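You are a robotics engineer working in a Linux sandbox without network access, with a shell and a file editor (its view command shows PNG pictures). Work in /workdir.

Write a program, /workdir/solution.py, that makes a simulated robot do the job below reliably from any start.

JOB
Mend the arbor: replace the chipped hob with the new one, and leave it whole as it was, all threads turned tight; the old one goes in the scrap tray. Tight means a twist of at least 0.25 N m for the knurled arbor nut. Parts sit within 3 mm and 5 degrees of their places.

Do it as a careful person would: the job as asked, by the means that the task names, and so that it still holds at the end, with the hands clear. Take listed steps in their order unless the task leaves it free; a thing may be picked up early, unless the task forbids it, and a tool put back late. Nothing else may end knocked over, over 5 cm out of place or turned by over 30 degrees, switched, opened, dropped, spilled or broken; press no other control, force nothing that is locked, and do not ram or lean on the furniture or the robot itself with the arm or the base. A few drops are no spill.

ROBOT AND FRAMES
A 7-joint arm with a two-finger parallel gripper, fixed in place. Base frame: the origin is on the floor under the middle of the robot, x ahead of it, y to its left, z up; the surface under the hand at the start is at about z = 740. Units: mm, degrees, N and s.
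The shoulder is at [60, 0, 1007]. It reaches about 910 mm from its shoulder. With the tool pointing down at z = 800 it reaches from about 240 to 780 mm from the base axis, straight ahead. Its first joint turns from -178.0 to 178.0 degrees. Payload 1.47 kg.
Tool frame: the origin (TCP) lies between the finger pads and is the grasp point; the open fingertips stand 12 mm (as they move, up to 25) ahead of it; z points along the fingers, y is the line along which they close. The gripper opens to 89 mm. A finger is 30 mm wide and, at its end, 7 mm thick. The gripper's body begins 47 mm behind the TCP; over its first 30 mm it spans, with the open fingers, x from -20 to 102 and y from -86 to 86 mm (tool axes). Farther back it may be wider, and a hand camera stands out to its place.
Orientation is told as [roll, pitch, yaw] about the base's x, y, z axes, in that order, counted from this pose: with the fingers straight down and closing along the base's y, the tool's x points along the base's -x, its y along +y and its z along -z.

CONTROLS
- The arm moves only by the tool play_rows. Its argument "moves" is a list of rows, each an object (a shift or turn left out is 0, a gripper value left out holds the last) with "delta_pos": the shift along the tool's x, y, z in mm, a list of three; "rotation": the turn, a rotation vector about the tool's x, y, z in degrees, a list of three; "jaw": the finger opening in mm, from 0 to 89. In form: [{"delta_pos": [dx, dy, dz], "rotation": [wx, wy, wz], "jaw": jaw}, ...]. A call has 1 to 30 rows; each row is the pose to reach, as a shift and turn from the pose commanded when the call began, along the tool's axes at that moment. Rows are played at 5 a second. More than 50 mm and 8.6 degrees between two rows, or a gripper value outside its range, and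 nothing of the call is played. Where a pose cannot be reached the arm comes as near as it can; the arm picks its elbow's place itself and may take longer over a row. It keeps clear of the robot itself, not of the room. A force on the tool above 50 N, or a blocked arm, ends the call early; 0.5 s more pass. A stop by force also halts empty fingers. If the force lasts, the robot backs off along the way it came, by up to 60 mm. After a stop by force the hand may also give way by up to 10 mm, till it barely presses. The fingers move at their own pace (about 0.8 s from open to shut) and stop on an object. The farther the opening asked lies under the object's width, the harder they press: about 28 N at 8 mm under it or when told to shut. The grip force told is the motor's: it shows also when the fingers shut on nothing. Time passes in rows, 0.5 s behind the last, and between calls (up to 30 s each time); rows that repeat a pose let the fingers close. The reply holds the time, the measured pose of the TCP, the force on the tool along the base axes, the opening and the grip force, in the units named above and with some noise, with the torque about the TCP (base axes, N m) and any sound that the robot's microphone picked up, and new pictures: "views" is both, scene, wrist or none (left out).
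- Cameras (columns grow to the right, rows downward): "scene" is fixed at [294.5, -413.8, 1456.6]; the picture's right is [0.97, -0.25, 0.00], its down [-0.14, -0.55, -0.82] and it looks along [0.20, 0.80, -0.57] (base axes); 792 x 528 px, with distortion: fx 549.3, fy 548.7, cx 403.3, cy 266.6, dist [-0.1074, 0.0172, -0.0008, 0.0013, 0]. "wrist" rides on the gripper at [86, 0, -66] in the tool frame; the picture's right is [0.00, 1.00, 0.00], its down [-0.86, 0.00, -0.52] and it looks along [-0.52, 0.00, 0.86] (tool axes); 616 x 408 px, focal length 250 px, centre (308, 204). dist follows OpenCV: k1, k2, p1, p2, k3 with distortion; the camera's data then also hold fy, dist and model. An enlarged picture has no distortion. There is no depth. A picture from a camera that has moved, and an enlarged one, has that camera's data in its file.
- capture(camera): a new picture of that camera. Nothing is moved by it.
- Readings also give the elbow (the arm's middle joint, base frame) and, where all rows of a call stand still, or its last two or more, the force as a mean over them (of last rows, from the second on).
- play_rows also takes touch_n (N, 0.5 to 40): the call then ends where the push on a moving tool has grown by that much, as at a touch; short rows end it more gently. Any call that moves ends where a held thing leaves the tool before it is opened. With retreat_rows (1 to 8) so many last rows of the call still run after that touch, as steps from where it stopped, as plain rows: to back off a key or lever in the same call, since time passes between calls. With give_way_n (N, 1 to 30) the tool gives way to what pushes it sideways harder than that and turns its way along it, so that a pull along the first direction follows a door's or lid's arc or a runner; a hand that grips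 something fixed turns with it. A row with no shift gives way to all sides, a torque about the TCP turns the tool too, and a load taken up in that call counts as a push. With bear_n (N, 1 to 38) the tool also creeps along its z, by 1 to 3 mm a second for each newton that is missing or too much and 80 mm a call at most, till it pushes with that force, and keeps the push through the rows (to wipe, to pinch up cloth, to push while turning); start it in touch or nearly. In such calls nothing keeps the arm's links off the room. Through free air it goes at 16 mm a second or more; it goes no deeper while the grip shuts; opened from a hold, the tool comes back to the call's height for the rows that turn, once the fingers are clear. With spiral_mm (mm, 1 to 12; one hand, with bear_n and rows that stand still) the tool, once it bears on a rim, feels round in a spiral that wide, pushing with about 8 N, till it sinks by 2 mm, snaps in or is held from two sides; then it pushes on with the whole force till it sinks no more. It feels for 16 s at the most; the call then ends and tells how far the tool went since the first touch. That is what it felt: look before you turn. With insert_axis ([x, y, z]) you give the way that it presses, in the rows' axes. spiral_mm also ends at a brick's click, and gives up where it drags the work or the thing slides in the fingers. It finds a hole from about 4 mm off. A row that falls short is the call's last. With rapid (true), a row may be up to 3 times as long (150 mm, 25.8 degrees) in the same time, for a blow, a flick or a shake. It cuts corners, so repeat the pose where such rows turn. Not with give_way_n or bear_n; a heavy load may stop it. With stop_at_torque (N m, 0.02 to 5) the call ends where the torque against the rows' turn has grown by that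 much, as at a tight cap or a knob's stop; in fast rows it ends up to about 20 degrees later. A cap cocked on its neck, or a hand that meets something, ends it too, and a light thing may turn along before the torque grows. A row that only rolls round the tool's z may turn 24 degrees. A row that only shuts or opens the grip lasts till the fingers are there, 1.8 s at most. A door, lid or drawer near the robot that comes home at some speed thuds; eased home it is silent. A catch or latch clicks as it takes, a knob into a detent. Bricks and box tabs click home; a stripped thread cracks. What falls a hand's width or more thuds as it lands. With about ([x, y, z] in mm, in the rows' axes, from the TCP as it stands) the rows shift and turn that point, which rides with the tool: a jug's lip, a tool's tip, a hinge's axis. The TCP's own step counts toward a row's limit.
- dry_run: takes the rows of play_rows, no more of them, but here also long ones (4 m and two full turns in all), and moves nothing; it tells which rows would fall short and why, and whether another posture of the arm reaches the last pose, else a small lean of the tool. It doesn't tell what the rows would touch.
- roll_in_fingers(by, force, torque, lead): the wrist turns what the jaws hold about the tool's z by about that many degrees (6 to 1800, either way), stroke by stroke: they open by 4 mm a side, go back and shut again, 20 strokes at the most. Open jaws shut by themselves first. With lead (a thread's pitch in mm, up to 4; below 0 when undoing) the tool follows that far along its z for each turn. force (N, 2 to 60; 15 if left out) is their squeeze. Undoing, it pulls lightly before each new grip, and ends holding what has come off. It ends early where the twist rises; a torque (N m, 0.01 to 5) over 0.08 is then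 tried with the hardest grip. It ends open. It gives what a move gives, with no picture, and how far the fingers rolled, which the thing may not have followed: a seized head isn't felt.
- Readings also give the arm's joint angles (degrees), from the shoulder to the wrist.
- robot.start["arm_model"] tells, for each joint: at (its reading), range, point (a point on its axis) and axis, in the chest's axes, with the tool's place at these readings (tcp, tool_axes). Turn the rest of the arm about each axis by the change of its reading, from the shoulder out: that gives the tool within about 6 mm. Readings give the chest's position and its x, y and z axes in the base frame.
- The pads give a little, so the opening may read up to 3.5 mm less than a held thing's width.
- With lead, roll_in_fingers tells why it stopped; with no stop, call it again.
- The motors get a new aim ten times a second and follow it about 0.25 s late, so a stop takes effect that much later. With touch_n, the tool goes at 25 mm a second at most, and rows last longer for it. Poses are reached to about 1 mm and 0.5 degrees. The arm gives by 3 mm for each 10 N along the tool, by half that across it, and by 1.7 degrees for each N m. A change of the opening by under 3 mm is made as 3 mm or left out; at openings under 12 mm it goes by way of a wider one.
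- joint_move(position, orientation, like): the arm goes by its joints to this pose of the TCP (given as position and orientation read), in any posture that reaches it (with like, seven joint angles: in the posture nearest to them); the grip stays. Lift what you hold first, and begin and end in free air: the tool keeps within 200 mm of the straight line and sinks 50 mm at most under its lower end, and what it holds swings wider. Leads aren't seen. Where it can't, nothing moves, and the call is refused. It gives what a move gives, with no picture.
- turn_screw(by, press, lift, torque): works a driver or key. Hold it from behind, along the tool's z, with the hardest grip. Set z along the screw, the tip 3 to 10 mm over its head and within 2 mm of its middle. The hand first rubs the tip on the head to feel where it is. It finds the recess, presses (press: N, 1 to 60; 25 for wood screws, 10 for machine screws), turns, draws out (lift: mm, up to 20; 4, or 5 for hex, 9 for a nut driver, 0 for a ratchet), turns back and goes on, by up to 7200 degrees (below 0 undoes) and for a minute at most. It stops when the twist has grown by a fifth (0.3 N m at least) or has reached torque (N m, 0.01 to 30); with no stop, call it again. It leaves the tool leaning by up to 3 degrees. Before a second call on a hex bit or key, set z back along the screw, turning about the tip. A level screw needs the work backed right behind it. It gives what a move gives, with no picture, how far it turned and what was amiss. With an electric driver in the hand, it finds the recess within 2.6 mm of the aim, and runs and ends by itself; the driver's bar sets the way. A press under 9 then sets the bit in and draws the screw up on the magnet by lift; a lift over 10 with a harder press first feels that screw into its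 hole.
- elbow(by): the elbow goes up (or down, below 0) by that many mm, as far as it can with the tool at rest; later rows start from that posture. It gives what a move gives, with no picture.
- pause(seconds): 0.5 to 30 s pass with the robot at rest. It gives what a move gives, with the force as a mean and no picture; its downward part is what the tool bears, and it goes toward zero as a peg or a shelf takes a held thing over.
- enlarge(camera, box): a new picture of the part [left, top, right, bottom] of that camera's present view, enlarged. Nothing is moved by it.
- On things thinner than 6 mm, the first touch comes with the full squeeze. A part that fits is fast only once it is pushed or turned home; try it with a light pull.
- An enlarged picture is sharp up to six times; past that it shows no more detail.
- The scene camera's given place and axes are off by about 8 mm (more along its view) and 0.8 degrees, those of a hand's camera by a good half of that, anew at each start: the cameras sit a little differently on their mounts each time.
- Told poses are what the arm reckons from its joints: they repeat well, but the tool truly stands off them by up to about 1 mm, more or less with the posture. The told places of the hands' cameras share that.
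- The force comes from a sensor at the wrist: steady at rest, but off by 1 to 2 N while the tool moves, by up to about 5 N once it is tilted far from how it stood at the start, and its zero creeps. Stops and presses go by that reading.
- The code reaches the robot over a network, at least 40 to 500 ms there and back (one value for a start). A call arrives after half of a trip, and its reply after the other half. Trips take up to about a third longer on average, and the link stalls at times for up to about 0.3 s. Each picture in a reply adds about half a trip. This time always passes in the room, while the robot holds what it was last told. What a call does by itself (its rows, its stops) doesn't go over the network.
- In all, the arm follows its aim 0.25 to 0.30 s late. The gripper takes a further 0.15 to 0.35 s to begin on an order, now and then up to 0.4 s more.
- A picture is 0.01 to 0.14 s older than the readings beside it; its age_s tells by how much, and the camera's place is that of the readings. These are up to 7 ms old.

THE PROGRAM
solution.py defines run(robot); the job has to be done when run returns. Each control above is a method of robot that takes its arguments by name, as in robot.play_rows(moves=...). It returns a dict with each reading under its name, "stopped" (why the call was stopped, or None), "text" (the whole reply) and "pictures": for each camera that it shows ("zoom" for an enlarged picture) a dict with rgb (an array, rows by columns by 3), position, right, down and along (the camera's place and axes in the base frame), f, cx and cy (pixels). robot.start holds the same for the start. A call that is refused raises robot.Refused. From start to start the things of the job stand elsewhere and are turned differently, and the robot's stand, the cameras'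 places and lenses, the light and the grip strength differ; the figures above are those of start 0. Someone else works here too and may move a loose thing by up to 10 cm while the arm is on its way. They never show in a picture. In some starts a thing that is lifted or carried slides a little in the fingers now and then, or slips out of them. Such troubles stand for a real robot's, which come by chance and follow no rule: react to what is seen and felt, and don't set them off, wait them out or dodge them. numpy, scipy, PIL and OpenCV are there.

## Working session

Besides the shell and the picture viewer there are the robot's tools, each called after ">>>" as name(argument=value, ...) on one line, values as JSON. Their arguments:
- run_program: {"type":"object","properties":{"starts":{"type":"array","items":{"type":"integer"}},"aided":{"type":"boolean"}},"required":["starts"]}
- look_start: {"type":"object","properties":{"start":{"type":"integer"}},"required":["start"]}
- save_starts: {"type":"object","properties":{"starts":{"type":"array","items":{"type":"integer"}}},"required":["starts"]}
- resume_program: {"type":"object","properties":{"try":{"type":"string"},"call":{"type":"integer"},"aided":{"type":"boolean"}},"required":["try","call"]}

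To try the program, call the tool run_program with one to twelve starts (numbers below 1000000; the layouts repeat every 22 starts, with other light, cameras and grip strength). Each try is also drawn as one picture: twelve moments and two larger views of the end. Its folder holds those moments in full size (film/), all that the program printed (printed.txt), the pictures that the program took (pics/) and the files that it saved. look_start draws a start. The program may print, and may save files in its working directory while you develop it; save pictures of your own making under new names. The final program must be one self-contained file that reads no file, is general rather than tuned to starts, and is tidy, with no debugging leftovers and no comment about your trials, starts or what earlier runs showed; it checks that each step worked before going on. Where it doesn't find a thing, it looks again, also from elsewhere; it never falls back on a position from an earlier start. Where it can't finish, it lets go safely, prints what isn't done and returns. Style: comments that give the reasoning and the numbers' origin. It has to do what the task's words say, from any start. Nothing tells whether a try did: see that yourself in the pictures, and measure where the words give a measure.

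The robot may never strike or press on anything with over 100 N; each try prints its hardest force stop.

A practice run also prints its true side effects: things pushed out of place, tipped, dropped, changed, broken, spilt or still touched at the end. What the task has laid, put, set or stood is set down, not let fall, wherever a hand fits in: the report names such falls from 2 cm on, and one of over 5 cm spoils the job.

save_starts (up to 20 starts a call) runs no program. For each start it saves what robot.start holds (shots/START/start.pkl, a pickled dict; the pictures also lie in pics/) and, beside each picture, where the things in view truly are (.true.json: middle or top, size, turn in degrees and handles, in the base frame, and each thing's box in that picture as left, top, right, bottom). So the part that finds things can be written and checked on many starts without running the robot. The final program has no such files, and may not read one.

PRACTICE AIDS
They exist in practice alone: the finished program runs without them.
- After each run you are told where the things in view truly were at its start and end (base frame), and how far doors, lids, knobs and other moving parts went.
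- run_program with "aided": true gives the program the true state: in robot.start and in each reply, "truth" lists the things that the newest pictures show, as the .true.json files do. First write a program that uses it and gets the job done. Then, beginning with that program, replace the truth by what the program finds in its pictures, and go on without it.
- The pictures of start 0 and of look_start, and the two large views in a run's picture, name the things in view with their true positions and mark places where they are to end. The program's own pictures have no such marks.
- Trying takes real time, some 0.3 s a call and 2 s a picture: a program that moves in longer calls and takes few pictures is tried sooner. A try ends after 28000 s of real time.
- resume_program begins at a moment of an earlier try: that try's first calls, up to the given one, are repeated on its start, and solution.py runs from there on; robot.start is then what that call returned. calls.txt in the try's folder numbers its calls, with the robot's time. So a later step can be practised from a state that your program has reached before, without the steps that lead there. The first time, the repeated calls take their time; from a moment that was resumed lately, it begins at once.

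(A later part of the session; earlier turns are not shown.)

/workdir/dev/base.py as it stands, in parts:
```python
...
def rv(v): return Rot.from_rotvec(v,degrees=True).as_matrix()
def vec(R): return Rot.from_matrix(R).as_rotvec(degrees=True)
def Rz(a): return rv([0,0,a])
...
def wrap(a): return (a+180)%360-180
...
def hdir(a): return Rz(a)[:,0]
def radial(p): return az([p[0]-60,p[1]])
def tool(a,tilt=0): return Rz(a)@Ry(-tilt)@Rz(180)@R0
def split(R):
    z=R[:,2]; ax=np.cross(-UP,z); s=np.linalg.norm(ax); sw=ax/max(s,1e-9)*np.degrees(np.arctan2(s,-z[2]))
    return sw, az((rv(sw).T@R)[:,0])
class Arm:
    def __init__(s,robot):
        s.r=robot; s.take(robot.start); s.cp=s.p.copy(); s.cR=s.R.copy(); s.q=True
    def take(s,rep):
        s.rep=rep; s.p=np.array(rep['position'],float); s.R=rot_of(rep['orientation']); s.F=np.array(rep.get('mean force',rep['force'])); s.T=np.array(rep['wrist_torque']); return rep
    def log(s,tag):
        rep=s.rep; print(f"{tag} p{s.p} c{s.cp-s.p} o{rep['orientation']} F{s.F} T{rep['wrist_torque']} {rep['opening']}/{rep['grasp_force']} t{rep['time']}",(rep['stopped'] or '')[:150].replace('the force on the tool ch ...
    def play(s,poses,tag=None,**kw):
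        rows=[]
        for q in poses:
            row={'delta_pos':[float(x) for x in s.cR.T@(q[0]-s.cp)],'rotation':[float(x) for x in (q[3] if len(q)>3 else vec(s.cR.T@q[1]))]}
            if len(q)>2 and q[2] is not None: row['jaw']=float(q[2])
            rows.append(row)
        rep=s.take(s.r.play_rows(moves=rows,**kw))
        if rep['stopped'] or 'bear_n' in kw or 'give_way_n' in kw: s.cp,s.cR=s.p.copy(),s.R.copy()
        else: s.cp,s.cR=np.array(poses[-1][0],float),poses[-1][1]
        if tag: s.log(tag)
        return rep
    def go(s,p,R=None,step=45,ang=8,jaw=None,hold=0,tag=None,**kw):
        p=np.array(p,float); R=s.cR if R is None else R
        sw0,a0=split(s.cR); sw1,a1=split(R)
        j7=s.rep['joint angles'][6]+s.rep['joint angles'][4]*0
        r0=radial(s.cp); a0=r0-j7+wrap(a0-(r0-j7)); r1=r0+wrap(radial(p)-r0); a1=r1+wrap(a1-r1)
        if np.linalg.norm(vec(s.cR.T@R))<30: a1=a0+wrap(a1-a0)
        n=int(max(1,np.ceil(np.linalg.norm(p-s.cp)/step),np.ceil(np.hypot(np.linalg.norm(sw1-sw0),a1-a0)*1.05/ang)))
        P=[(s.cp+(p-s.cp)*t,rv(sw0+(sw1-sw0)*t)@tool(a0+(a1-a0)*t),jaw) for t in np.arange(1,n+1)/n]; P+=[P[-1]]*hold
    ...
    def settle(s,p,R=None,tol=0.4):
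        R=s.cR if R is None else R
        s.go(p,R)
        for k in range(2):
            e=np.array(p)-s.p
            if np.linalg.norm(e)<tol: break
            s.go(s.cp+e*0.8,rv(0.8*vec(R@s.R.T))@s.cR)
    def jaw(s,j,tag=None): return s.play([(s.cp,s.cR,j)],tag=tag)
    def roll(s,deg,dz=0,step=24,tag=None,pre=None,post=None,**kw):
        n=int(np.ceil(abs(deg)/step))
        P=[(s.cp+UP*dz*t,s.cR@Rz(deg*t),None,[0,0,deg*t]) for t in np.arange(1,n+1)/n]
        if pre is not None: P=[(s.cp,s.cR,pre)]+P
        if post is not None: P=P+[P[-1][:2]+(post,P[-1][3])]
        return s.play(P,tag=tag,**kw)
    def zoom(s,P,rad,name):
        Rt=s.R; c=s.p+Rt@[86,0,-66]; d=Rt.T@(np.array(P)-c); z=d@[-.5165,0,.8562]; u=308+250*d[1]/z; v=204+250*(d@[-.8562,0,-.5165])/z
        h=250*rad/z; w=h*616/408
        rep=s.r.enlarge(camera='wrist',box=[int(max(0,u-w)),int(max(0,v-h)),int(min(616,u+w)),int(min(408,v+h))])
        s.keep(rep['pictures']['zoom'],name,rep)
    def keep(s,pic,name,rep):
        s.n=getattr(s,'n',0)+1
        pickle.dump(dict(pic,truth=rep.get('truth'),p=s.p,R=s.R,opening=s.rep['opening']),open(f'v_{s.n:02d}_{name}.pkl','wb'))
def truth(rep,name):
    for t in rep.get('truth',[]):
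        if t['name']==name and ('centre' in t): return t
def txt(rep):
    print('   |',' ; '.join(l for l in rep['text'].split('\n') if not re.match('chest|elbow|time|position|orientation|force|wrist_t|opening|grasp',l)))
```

View /workdir/pics/m.png

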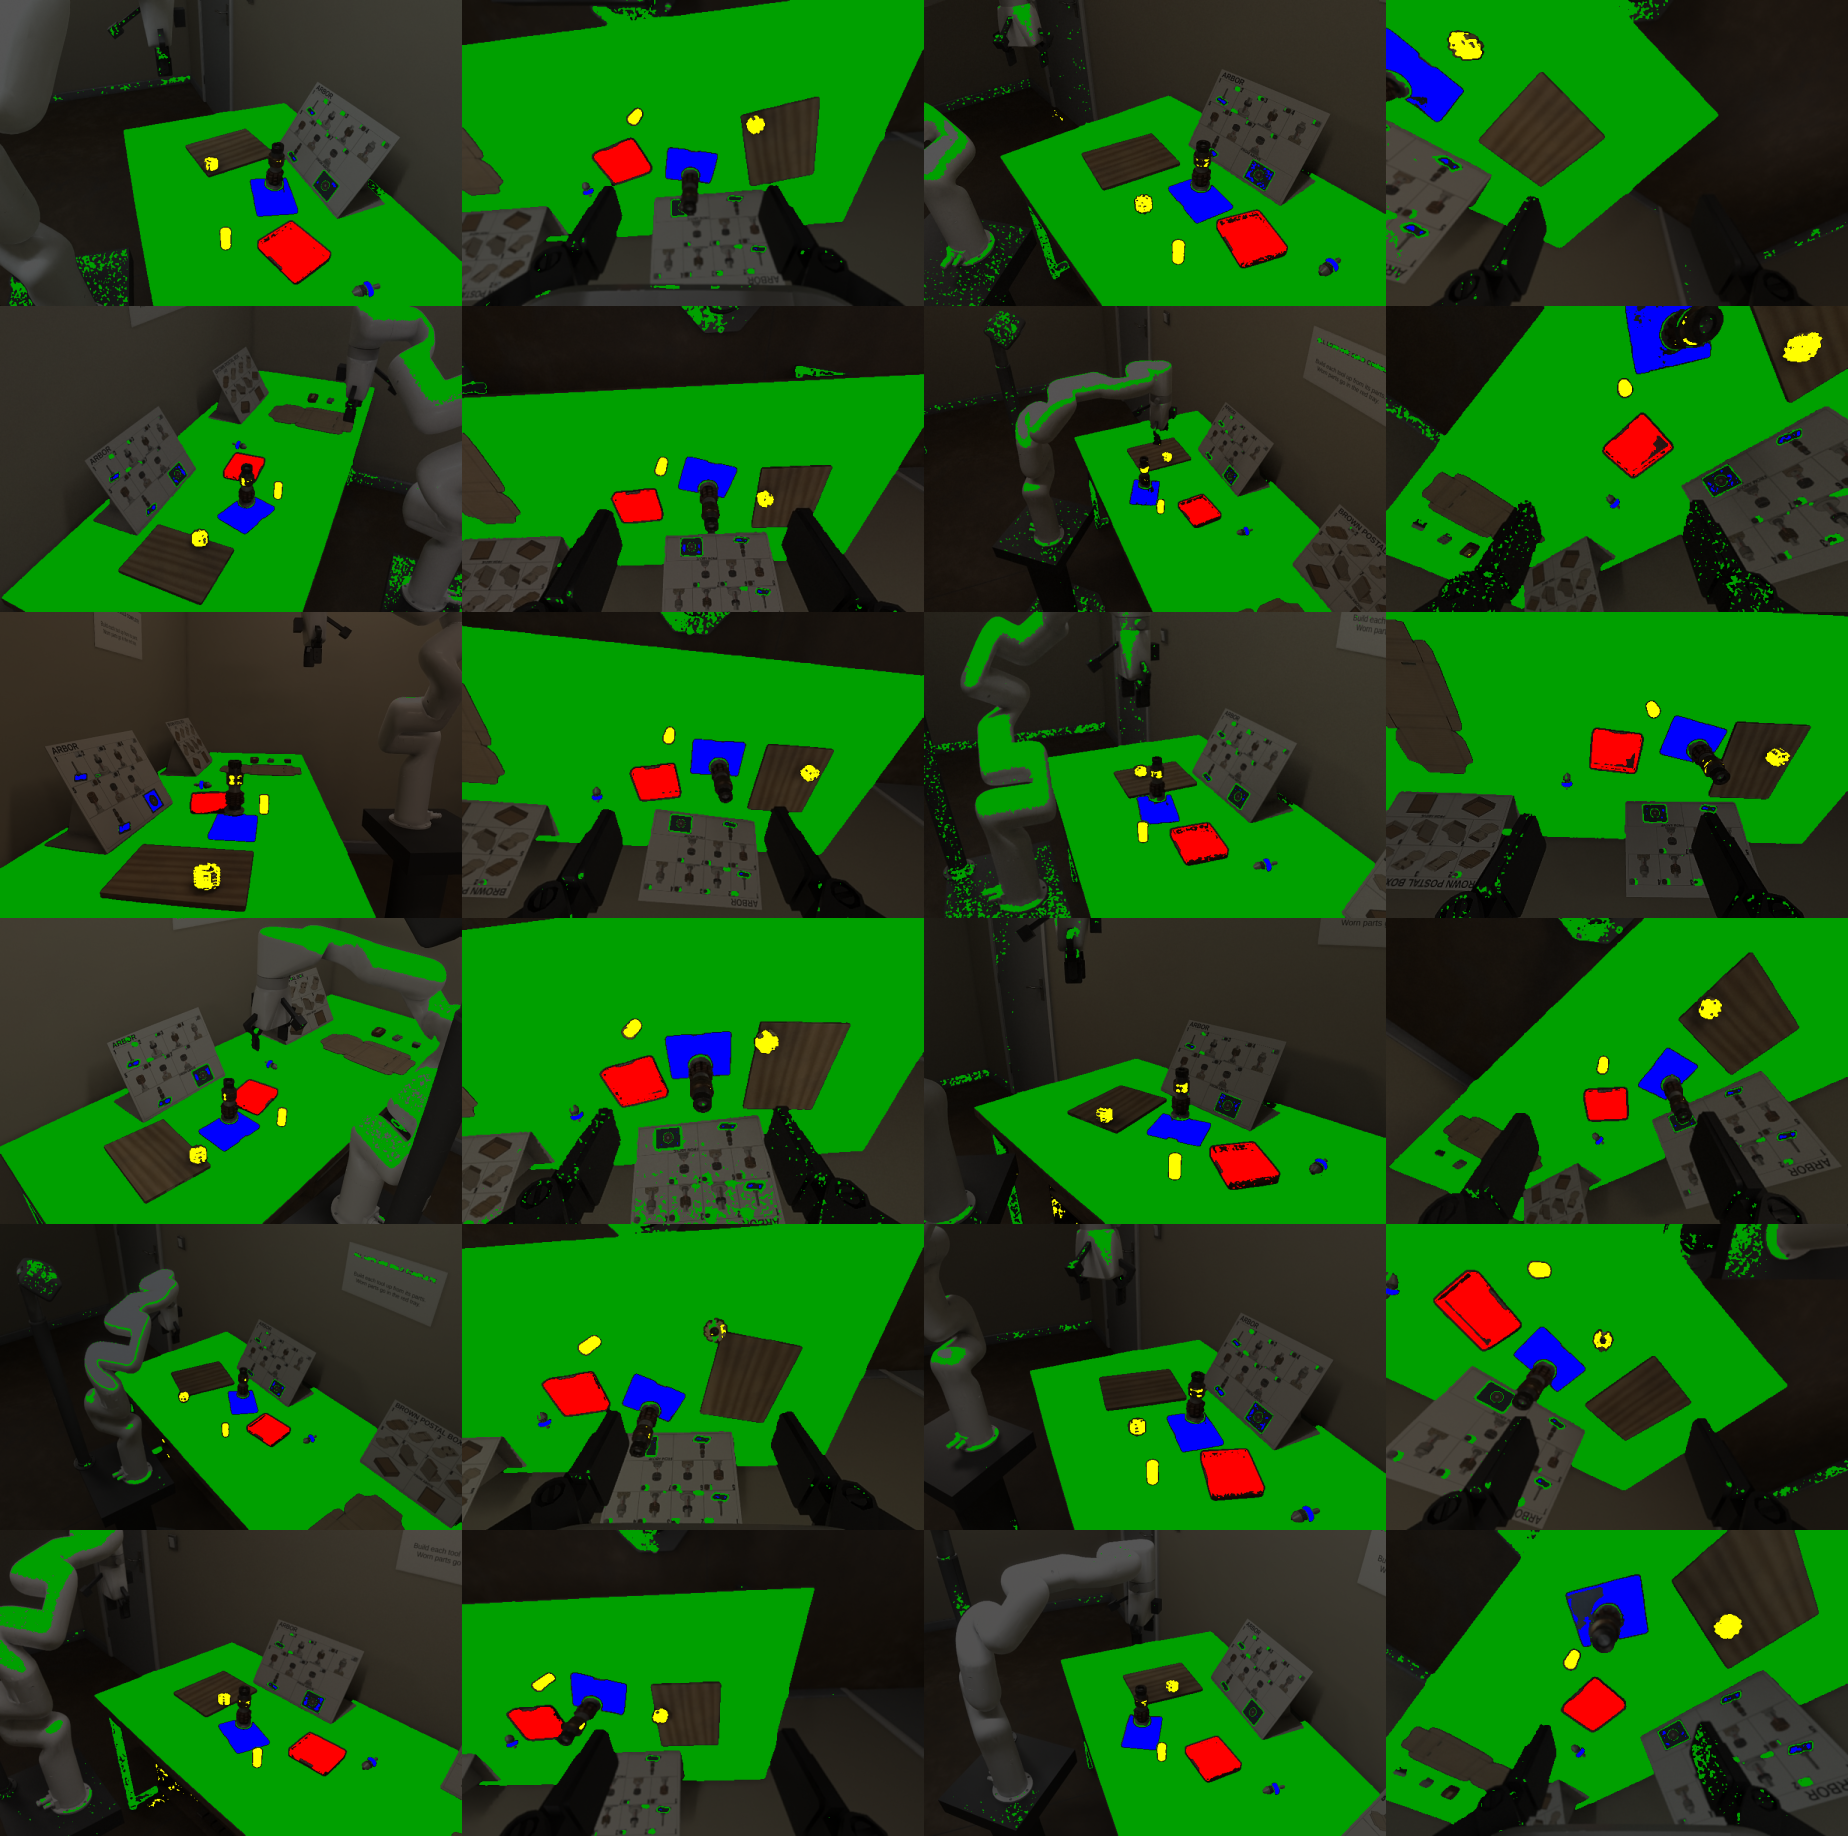

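```bash
cd /workdir; python3 - <<'E'
s=open('dev/base.py').read()
s=s.replace("""        if rep['stopped'] or 'bear_n' in kw or 'give_way_n' in kw: s.cp,s.cR=s.p.copy(),s.R.copy()
        else: s.cp,s.cR=np.array(poses[-1][0],float),poses[-1][1]
        if tag: s.log(tag)
""","""        if rep['stopped'] or 'bear_n' in kw or 'give_way_n' in kw: s.cp,s.cR=s.p.copy(),s.R.copy()
        else:
            s.cp,s.cR=np.array(poses[-1][0],float),poses[-1][1]
            if free:
                k=1 if np.linalg.norm(s.cp-s.p)>2 else 0.3
                if k==1: s.log('MISMATCH')
                s.cp=s.cp+k*(s.p-s.cp); s.cR=rv(k*vec(s.R@s.cR.T))@s.cR
        if tag or rep['stopped']: s.log(tag)
        if rep['stopped'] and not any(k in kw for k in ('touch_n','bear_n','stop_at_torque')) or 'limit' in (rep['stopped'] or ''): txt(rep); raise Stop(rep['stopped'])
        if 'sound' in rep['text'] or 'heard' in rep['text']: txt(rep)
""").replace("def play(s,poses,tag=None,**kw):","def play(s,poses,tag=None,free=False,**kw):").replace("class Arm:","class Stop(Exception): pass\nclass Arm:")
s=s.replace("""        s.go(p,R)
        for k in range(2):
            e=np.array(p)-s.p
            if np.linalg.norm(e)<tol: break
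            s.go(s.cp+e*0.8,rv(0.8*vec(R@s.R.T))@s.cR)""","""        s.go(p,R,step=20,free=True)
        for k in range(1):
            e=np.array(p)-s.p
            if np.linalg.norm(e)<tol: break
            s.go(s.cp+e*0.7,rv(0.7*vec(R@s.R.T))@s.cR)
    def fly(s,p,R=None,**kw): return s.go(p,R,free=True,**kw)""").replace("tol=0.4","tol=0.7")
open('dev/base.py','w').write(s)
E
cat > dev/e6.py <<'E'
import cv2
NUT,MED,BUSH,LONG,OLD,NEW='knurled arbor nut','medium spacing ring','running bush','long spacing ring','chipped hob','hob'
H={NUT:20,MED:16,BUSH:30,LONG:22,OLD:40,NEW:40}; D={NUT:38,MED:36,BUSH:48,LONG:36,OLD:53,NEW:53}
SEAT={NUT:926,MED:910,BUSH:880,LONG:858,OLD:818,NEW:818}
GZ={NUT:26,MED:26.5,BUSH:29,LONG:35.5,NEW:36}
def freemap(pics):
    X,Y=np.meshgrid(np.arange(-200,1000,4.),np.arange(-900,900,4.),indexing='ij'); P=np.stack([X,Y,X*0+740],-1); free=np.zeros(X.shape,bool)
    for c in pics:
        L=np.log(cv2.GaussianBlur(c['rgb'].astype(np.float32),(0,0),1.0)+4); r=L[...,0]-L[...,1]; b=L[...,2]-L[...,1]; v=L.mean(2)
        g=(r<-0.08)&(b<0)&(v>3.3); green=(np.abs(r-np.median(r[g]))<0.15)&(np.abs(b-np.median(b[g]))<0.15)&(v>3.3)
        green=cv2.morphologyEx(green.astype(np.uint8),cv2.MORPH_OPEN,np.ones((5,5)))
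        d=P-c['position']; z=np.maximum(d@c['along'],1); u=c['cx']+c['f']*(d@c['right'])/z; w=c['cy']+c['f']*(d@c['down'])/z
        free|=cv2.remap(green,u.astype(np.float32),w.astype(np.float32),cv2.INTER_NEAREST)>0
    return P,cv2.distanceTransform(free.astype(np.uint8),cv2.DIST_L2,5)*4
def run(robot):
    a=Arm(robot)
    try: job(robot,a)
    except Stop as e:
        print('ABORT',e); a.cp,a.cR=a.p.copy(),a.R.copy()
        robot.pause(seconds=2); rep=robot.capture(camera='wrist'); a.keep(rep['pictures']['wrist'],'abort',rep); rep=robot.capture(camera='scene'); print([(t['name'],t['centre'],t['yaw'],t['tilt']) for t in rep['truth'] if 'centre' in t])
def job(robot,a):
    rng=np.random.default_rng(int(robot.start['position'][0]*10))
    def see(name,cam='wrist'):
        rep=robot.capture(camera=cam); t=truth(rep,name)
        if t is None and cam=='wrist': return see(name,'scene')
        print('      T',name,t and (t['centre'],t['yaw'],t['tilt'])); return t
    t=truth(robot.start,'milling arbor'); A=np.array(t['centre'])*[1,1,0]; key=t['yaw']-90; ra=radial(A); RV=tool(ra)
    tray=[np.array(t['top']) for t in robot.start['truth'] if t['name']=='scrap tray' and 'top' in t][0]
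    def camat(P,R,dist,d=UP): return np.array(P)+np.array(d)*dist-R@[86,0,-66]
    a.fly(A-hdir(ra)*200+[0,0,1130],RV); rep=robot.capture(camera='wrist'); a.keep(rep['pictures']['wrist'],'survey',rep)
    A=np.array(truth(rep,'milling arbor')['centre'])*[1,1,0]; top=A+[0,0,946]
    P,dist=freemap([rep['pictures']['wrist'],robot.start['pictures']['wrist']]); r=np.hypot(P[...,0]-60,P[...,1]); dA=np.hypot(P[...,0]-A[0],P[...,1]-A[1])
    park={}
    for n in (NEW,NUT,MED,BUSH,LONG):
        ok=(dist>(85 if n==NEW else 55))&(dA>175)&(r>(420 if n==NEW else 260))&(r<600); i=np.unravel_index(np.argmin(np.where(ok,dA,1e9)),dA.shape); park[n]=P[i]; assert ok[i]
        dist=np.minimum(dist,np.hypot(P[...,0]-P[i][0],P[...,1]-P[i][1])-(50 if n==NEW else 25))
        if n==NEW:
            q=P[i]-hdir(radial(P[i]))*100; dist=np.minimum(dist,np.hypot(P[...,0]-q[0],P[...,1]-q[1])-15)
    print(park)
    for k,(da,tilt,off,d) in enumerate([(0,0,0,140),(80,0,-20,100),(-80,0,-20,100),(0,0,-70,100),(0,45,0,130)]):
        R=tool(ra+da,tilt); a.fly(camat(top,R,d)-hdir(ra+da)*off,R,hold=1); a.zoom(top,30,f'cal{k}')
    a.fly(A+[0,0,980],RV,jaw=56); t=see('milling arbor'); A=np.array(t['centre'])*[1,1,0]; a.settle(A+[0,0,952],RV); a.log('at nut')
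    print(a.rep['joint angles']); j7=a.rep['joint angles'][6]
    a.roll(160-j7); a.jaw(28,'grip')
    for k in range(8):
        a.roll(-320,dz=1.33,tag='undo')
        if k>=3:
            p=a.cp.copy(); z=a.p[2]; a.go(p+UP*4,hold=1,tag='pull')
            if a.p[2]>z+2.5: break
            a.go(p)
        a.roll(320,pre=50,post=28)
    else: raise Stop('nut')
    a.go(a.cp+UP*12,step=5,touch_n=8,tag='off'); a.roll(160+j7)
    def down(n,P,R,gz):
        a.fly([P[0],P[1],max(a.cp[2],975)],R); a.fly(P+UP*(gz+14),R,tag='over'); a.go(P+UP*(gz-5),step=3,touch_n=1.5,tag='set'); a.jaw(D[n]+22)
    def held(n):
        if a.rep['opening']<D[n]-4: raise Stop('lost '+n)
    for n in (NUT,MED,BUSH,LONG):
        if n!=NUT:
            a.fly([*a.cp[:2],975]); R=tool(ra); a.fly(camat(A+UP*936,R,100),R,hold=1); a.zoom(A+UP*926,28,'on_'+n.split()[0])
            a.fly(A+UP*972,RV,jaw=D[n]+20); t=see('milling arbor'); A=np.array(t['centre'])*[1,1,0]; a.settle(A+UP*(SEAT[n]+GZ[n]),RV); a.jaw(D[n]-10,'grip '+n); a.go(A+UP*(944+GZ[n]),step=5,touch_n=10,tag='lift')
            if a.rep['stopped']: raise Stop('jam')
        a.zoom(a.p+UP*(H[n]-GZ[n]-5),36,'held_'+n.split()[0]); held(n)
        down(n,park[n],RV,GZ[n]); a.fly(a.cp+UP*50); a.fly(camat(park[n]+UP*H[n],RV,140),hold=1); a.zoom(park[n]+UP*H[n],36,'park_'+n.split()[0])
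    def tcp(G,R): return np.array(G)-R@[0,0,5]
    ah=key+36*np.round((ra-key)/36); ah=ra+wrap(ah-ra); RT=tool(ah,48)
    a.fly([*a.cp[:2],975]); a.fly(tcp(A+UP*965,RT),RT,jaw=75,hold=1); a.zoom(A+UP*900,40,'on_old'); print(a.rep['joint angles'])
    a.go(tcp(A+UP*847,RT),step=5,touch_n=4); a.jaw(43,'grip old'); a.go(tcp(A+UP*975,RT),step=5,touch_n=14,tag='lift'); 
    if a.rep['stopped']: raise Stop('jam')
    a.zoom(a.p,40,'held_old'); held(OLD)
    R=tool(radial(tray),48); a.fly(tcp([*tray[:2],975],R),R); rep=robot.capture(camera='wrist'); a.keep(rep['pictures']['wrist'],'tray',rep); t=truth(rep,'scrap tray'); print(t and t['centre'],tray)
    if t: tray[:2]=t['centre'][:2]
    a.fly(tcp([*tray[:2],880],R)); a.go(tcp(tray+UP*24,R),step=5,touch_n=2,tag='set'); print(a.rep['joint angles']); a.jaw(70); a.fly([*a.cp[:2],975]); print(a.rep['joint angles'])
    R=tool(ra,20); a.fly(camat(A+UP*936,R,130),R,hold=1); a.zoom(A+UP*925,25,'bare')
    R=tool(ra,0); a.fly(camat(A+UP*936,R,110)+hdir(key)*25,R,hold=1); a.zoom(A+UP*900,35,'bare2')
    t=see(NEW); Hn=np.array(t['centre']); rh=radial(Hn); R=tool(rh); a.fly([*(Hn-hdir(rh)*86)[:2],975],R); a.fly(camat(Hn,R,170),R,hold=1); a.zoom(Hn+UP*20,45,'new')
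    t=see(NEW); Hn=np.array(t['centre'])-UP*20; hy=t['yaw']
    S=park[NEW]; turn=wrap(key+wrap(radial(S)-ah)-hy)
    g=hy+36*np.round((rh-turn/2-hy)/36); g=rh+wrap(g-rh); R=tool(g)
    a.fly(Hn+UP*120,R,jaw=80); a.settle(Hn+UP*36,R); a.jaw(43,'grip new'); a.fly([*a.cp[:2],975],tag='lift'); a.zoom(a.p,40,'heldv_new'); held(NEW)
    R=tool(g+turn); a.fly([*S[:2],975],R); a.fly(S+UP*50,tag='over'); a.go(S+UP*30,step=3,touch_n=2,tag='set'); a.jaw(80); a.fly(a.cp+UP*90)
    t=see(NEW); S=np.array(t['centre'])-UP*20; R=tool(t['yaw']+ah-key,48)
    a.fly(tcp(S+UP*110,R),R,hold=1); a.zoom(S+UP*40,45,'staged'); a.settle(tcp(S+UP*30,R),R); print(a.rep['joint angles']); a.jaw(43,'grip new'); a.fly([*a.cp[:2],985],tag='lift'); held(NEW)
    def insert(n,R,at):
        err=hdir(rng.uniform(0,360))*rng.uniform(0,3); dang=rng.uniform(-6,6); print('INSERT',n,'err',err,'dang',round(dang,1))
        R=Rz(dang)@R; B=A+np.array(err)
        a.fly([*at(B,R,0)[:2],a.cp[2]],R); a.settle(at(B,R,944),R); a.log('hover '+n); a.zoom(at(A,R,944)+UP*5,40,'hover_'+n.split()[0]); see(n); held(n); W=a.F.copy()
        off=at(B,R,0)[2]; last=1e9; sgn=-np.sign(dang)
        for k in range(10):
            rep=a.go(a.cp+UP*(off+SEAT[n]-4-a.cp[2]),step=5,touch_n=4,tag='down')
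            z=a.p[2]-off; print('   bottom',round(z,1))
            if z<SEAT[n]+1.5 or not rep['stopped']: break
            a.go(a.cp-UP*3,hold=1,tag='press')
            if a.p[2]-off<z-1.2: continue
            z=a.p[2]-off
            if z>932: txt(a.play([(a.cp,a.cR)]*2,bear_n=6,spiral_mm=4,insert_axis=[float(x) for x in a.cR.T@-UP],tag='spiral')); continue
            f=(a.F-W)*[1,1,0]
            if np.linalg.norm(f)>2.5:
                a.go(a.cp+f*0.25,hold=1,tag='yield')
                if a.p[2]-off<z-1.2: continue
            c=np.array([*A[:2],a.cp[2]]); p0=a.cp.copy(); Rb=a.cR
            for d in np.arange(1,9)*sgn:
                a.go(c+Rz(d)@(p0-c),Rz(d)@Rb,tag=f'wig{d}')
                if a.p[2]-off<z-1.0: break
            else: raise Stop('no key')
        else: raise Stop('no seat')
        a.jaw(D[n]+20,'open'); a.fly([*a.cp[:2],975],step=25); see(n)
    insert(NEW,RT,lambda B,R,z:tcp(B+UP*(z+30),R))
    for n in (LONG,BUSH,MED,NUT):
        a.fly([*park[n][:2],975],RV); a.fly(park[n]+UP*100,jaw=D[n]+24); t=see(n); P=np.array(t['centre'])-UP*H[n]/2
        if np.linalg.norm(P-park[n])>6: a.fly(P+UP*100); print('MOVED')
        a.settle(P+UP*GZ[n],RV); a.jaw(D[n]-10,'grip '+n); a.fly([*a.cp[:2],946+GZ[n]],tag='lift'); held(n)
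        if n!=NUT: insert(n,tool(ra+wrap(key-t['yaw'])),lambda B,R,z:B+UP*(z+GZ[n]))
    a.fly(A+UP*972); j7=a.rep['joint angles'][6]; a.roll(-160-j7); a.settle(A+UP*968); a.go(a.cp-UP*15,step=2,touch_n=3,tag='nut down'); see(NUT)
    a.go(a.cp-UP*1.5,hold=1,tag='press')
    for k in range(8):
        rep=a.roll(320,dz=-1.33,stop_at_torque=0.15,tag='do up')
        if rep['stopped']: txt(rep); break
        a.roll(-320,pre=50,post=28)
    see(NUT); a.roll(-60,pre=50,post=28,tag='back')
    for k in range(16):
        a.roll(3,step=1.5,tag='tight')
        if abs(a.T[2])>0.45: break
    a.jaw(56,'open'); see(NUT); see('milling arbor'); a.jaw(28,'grip')
    for k in range(3): a.roll(-1,step=1,tag='loosen')
    a.jaw(56); a.go(a.cp+UP*20); see(NUT)
E
cat dev/base.py dev/e6.py > solution.py
```

```text
(no output)
```

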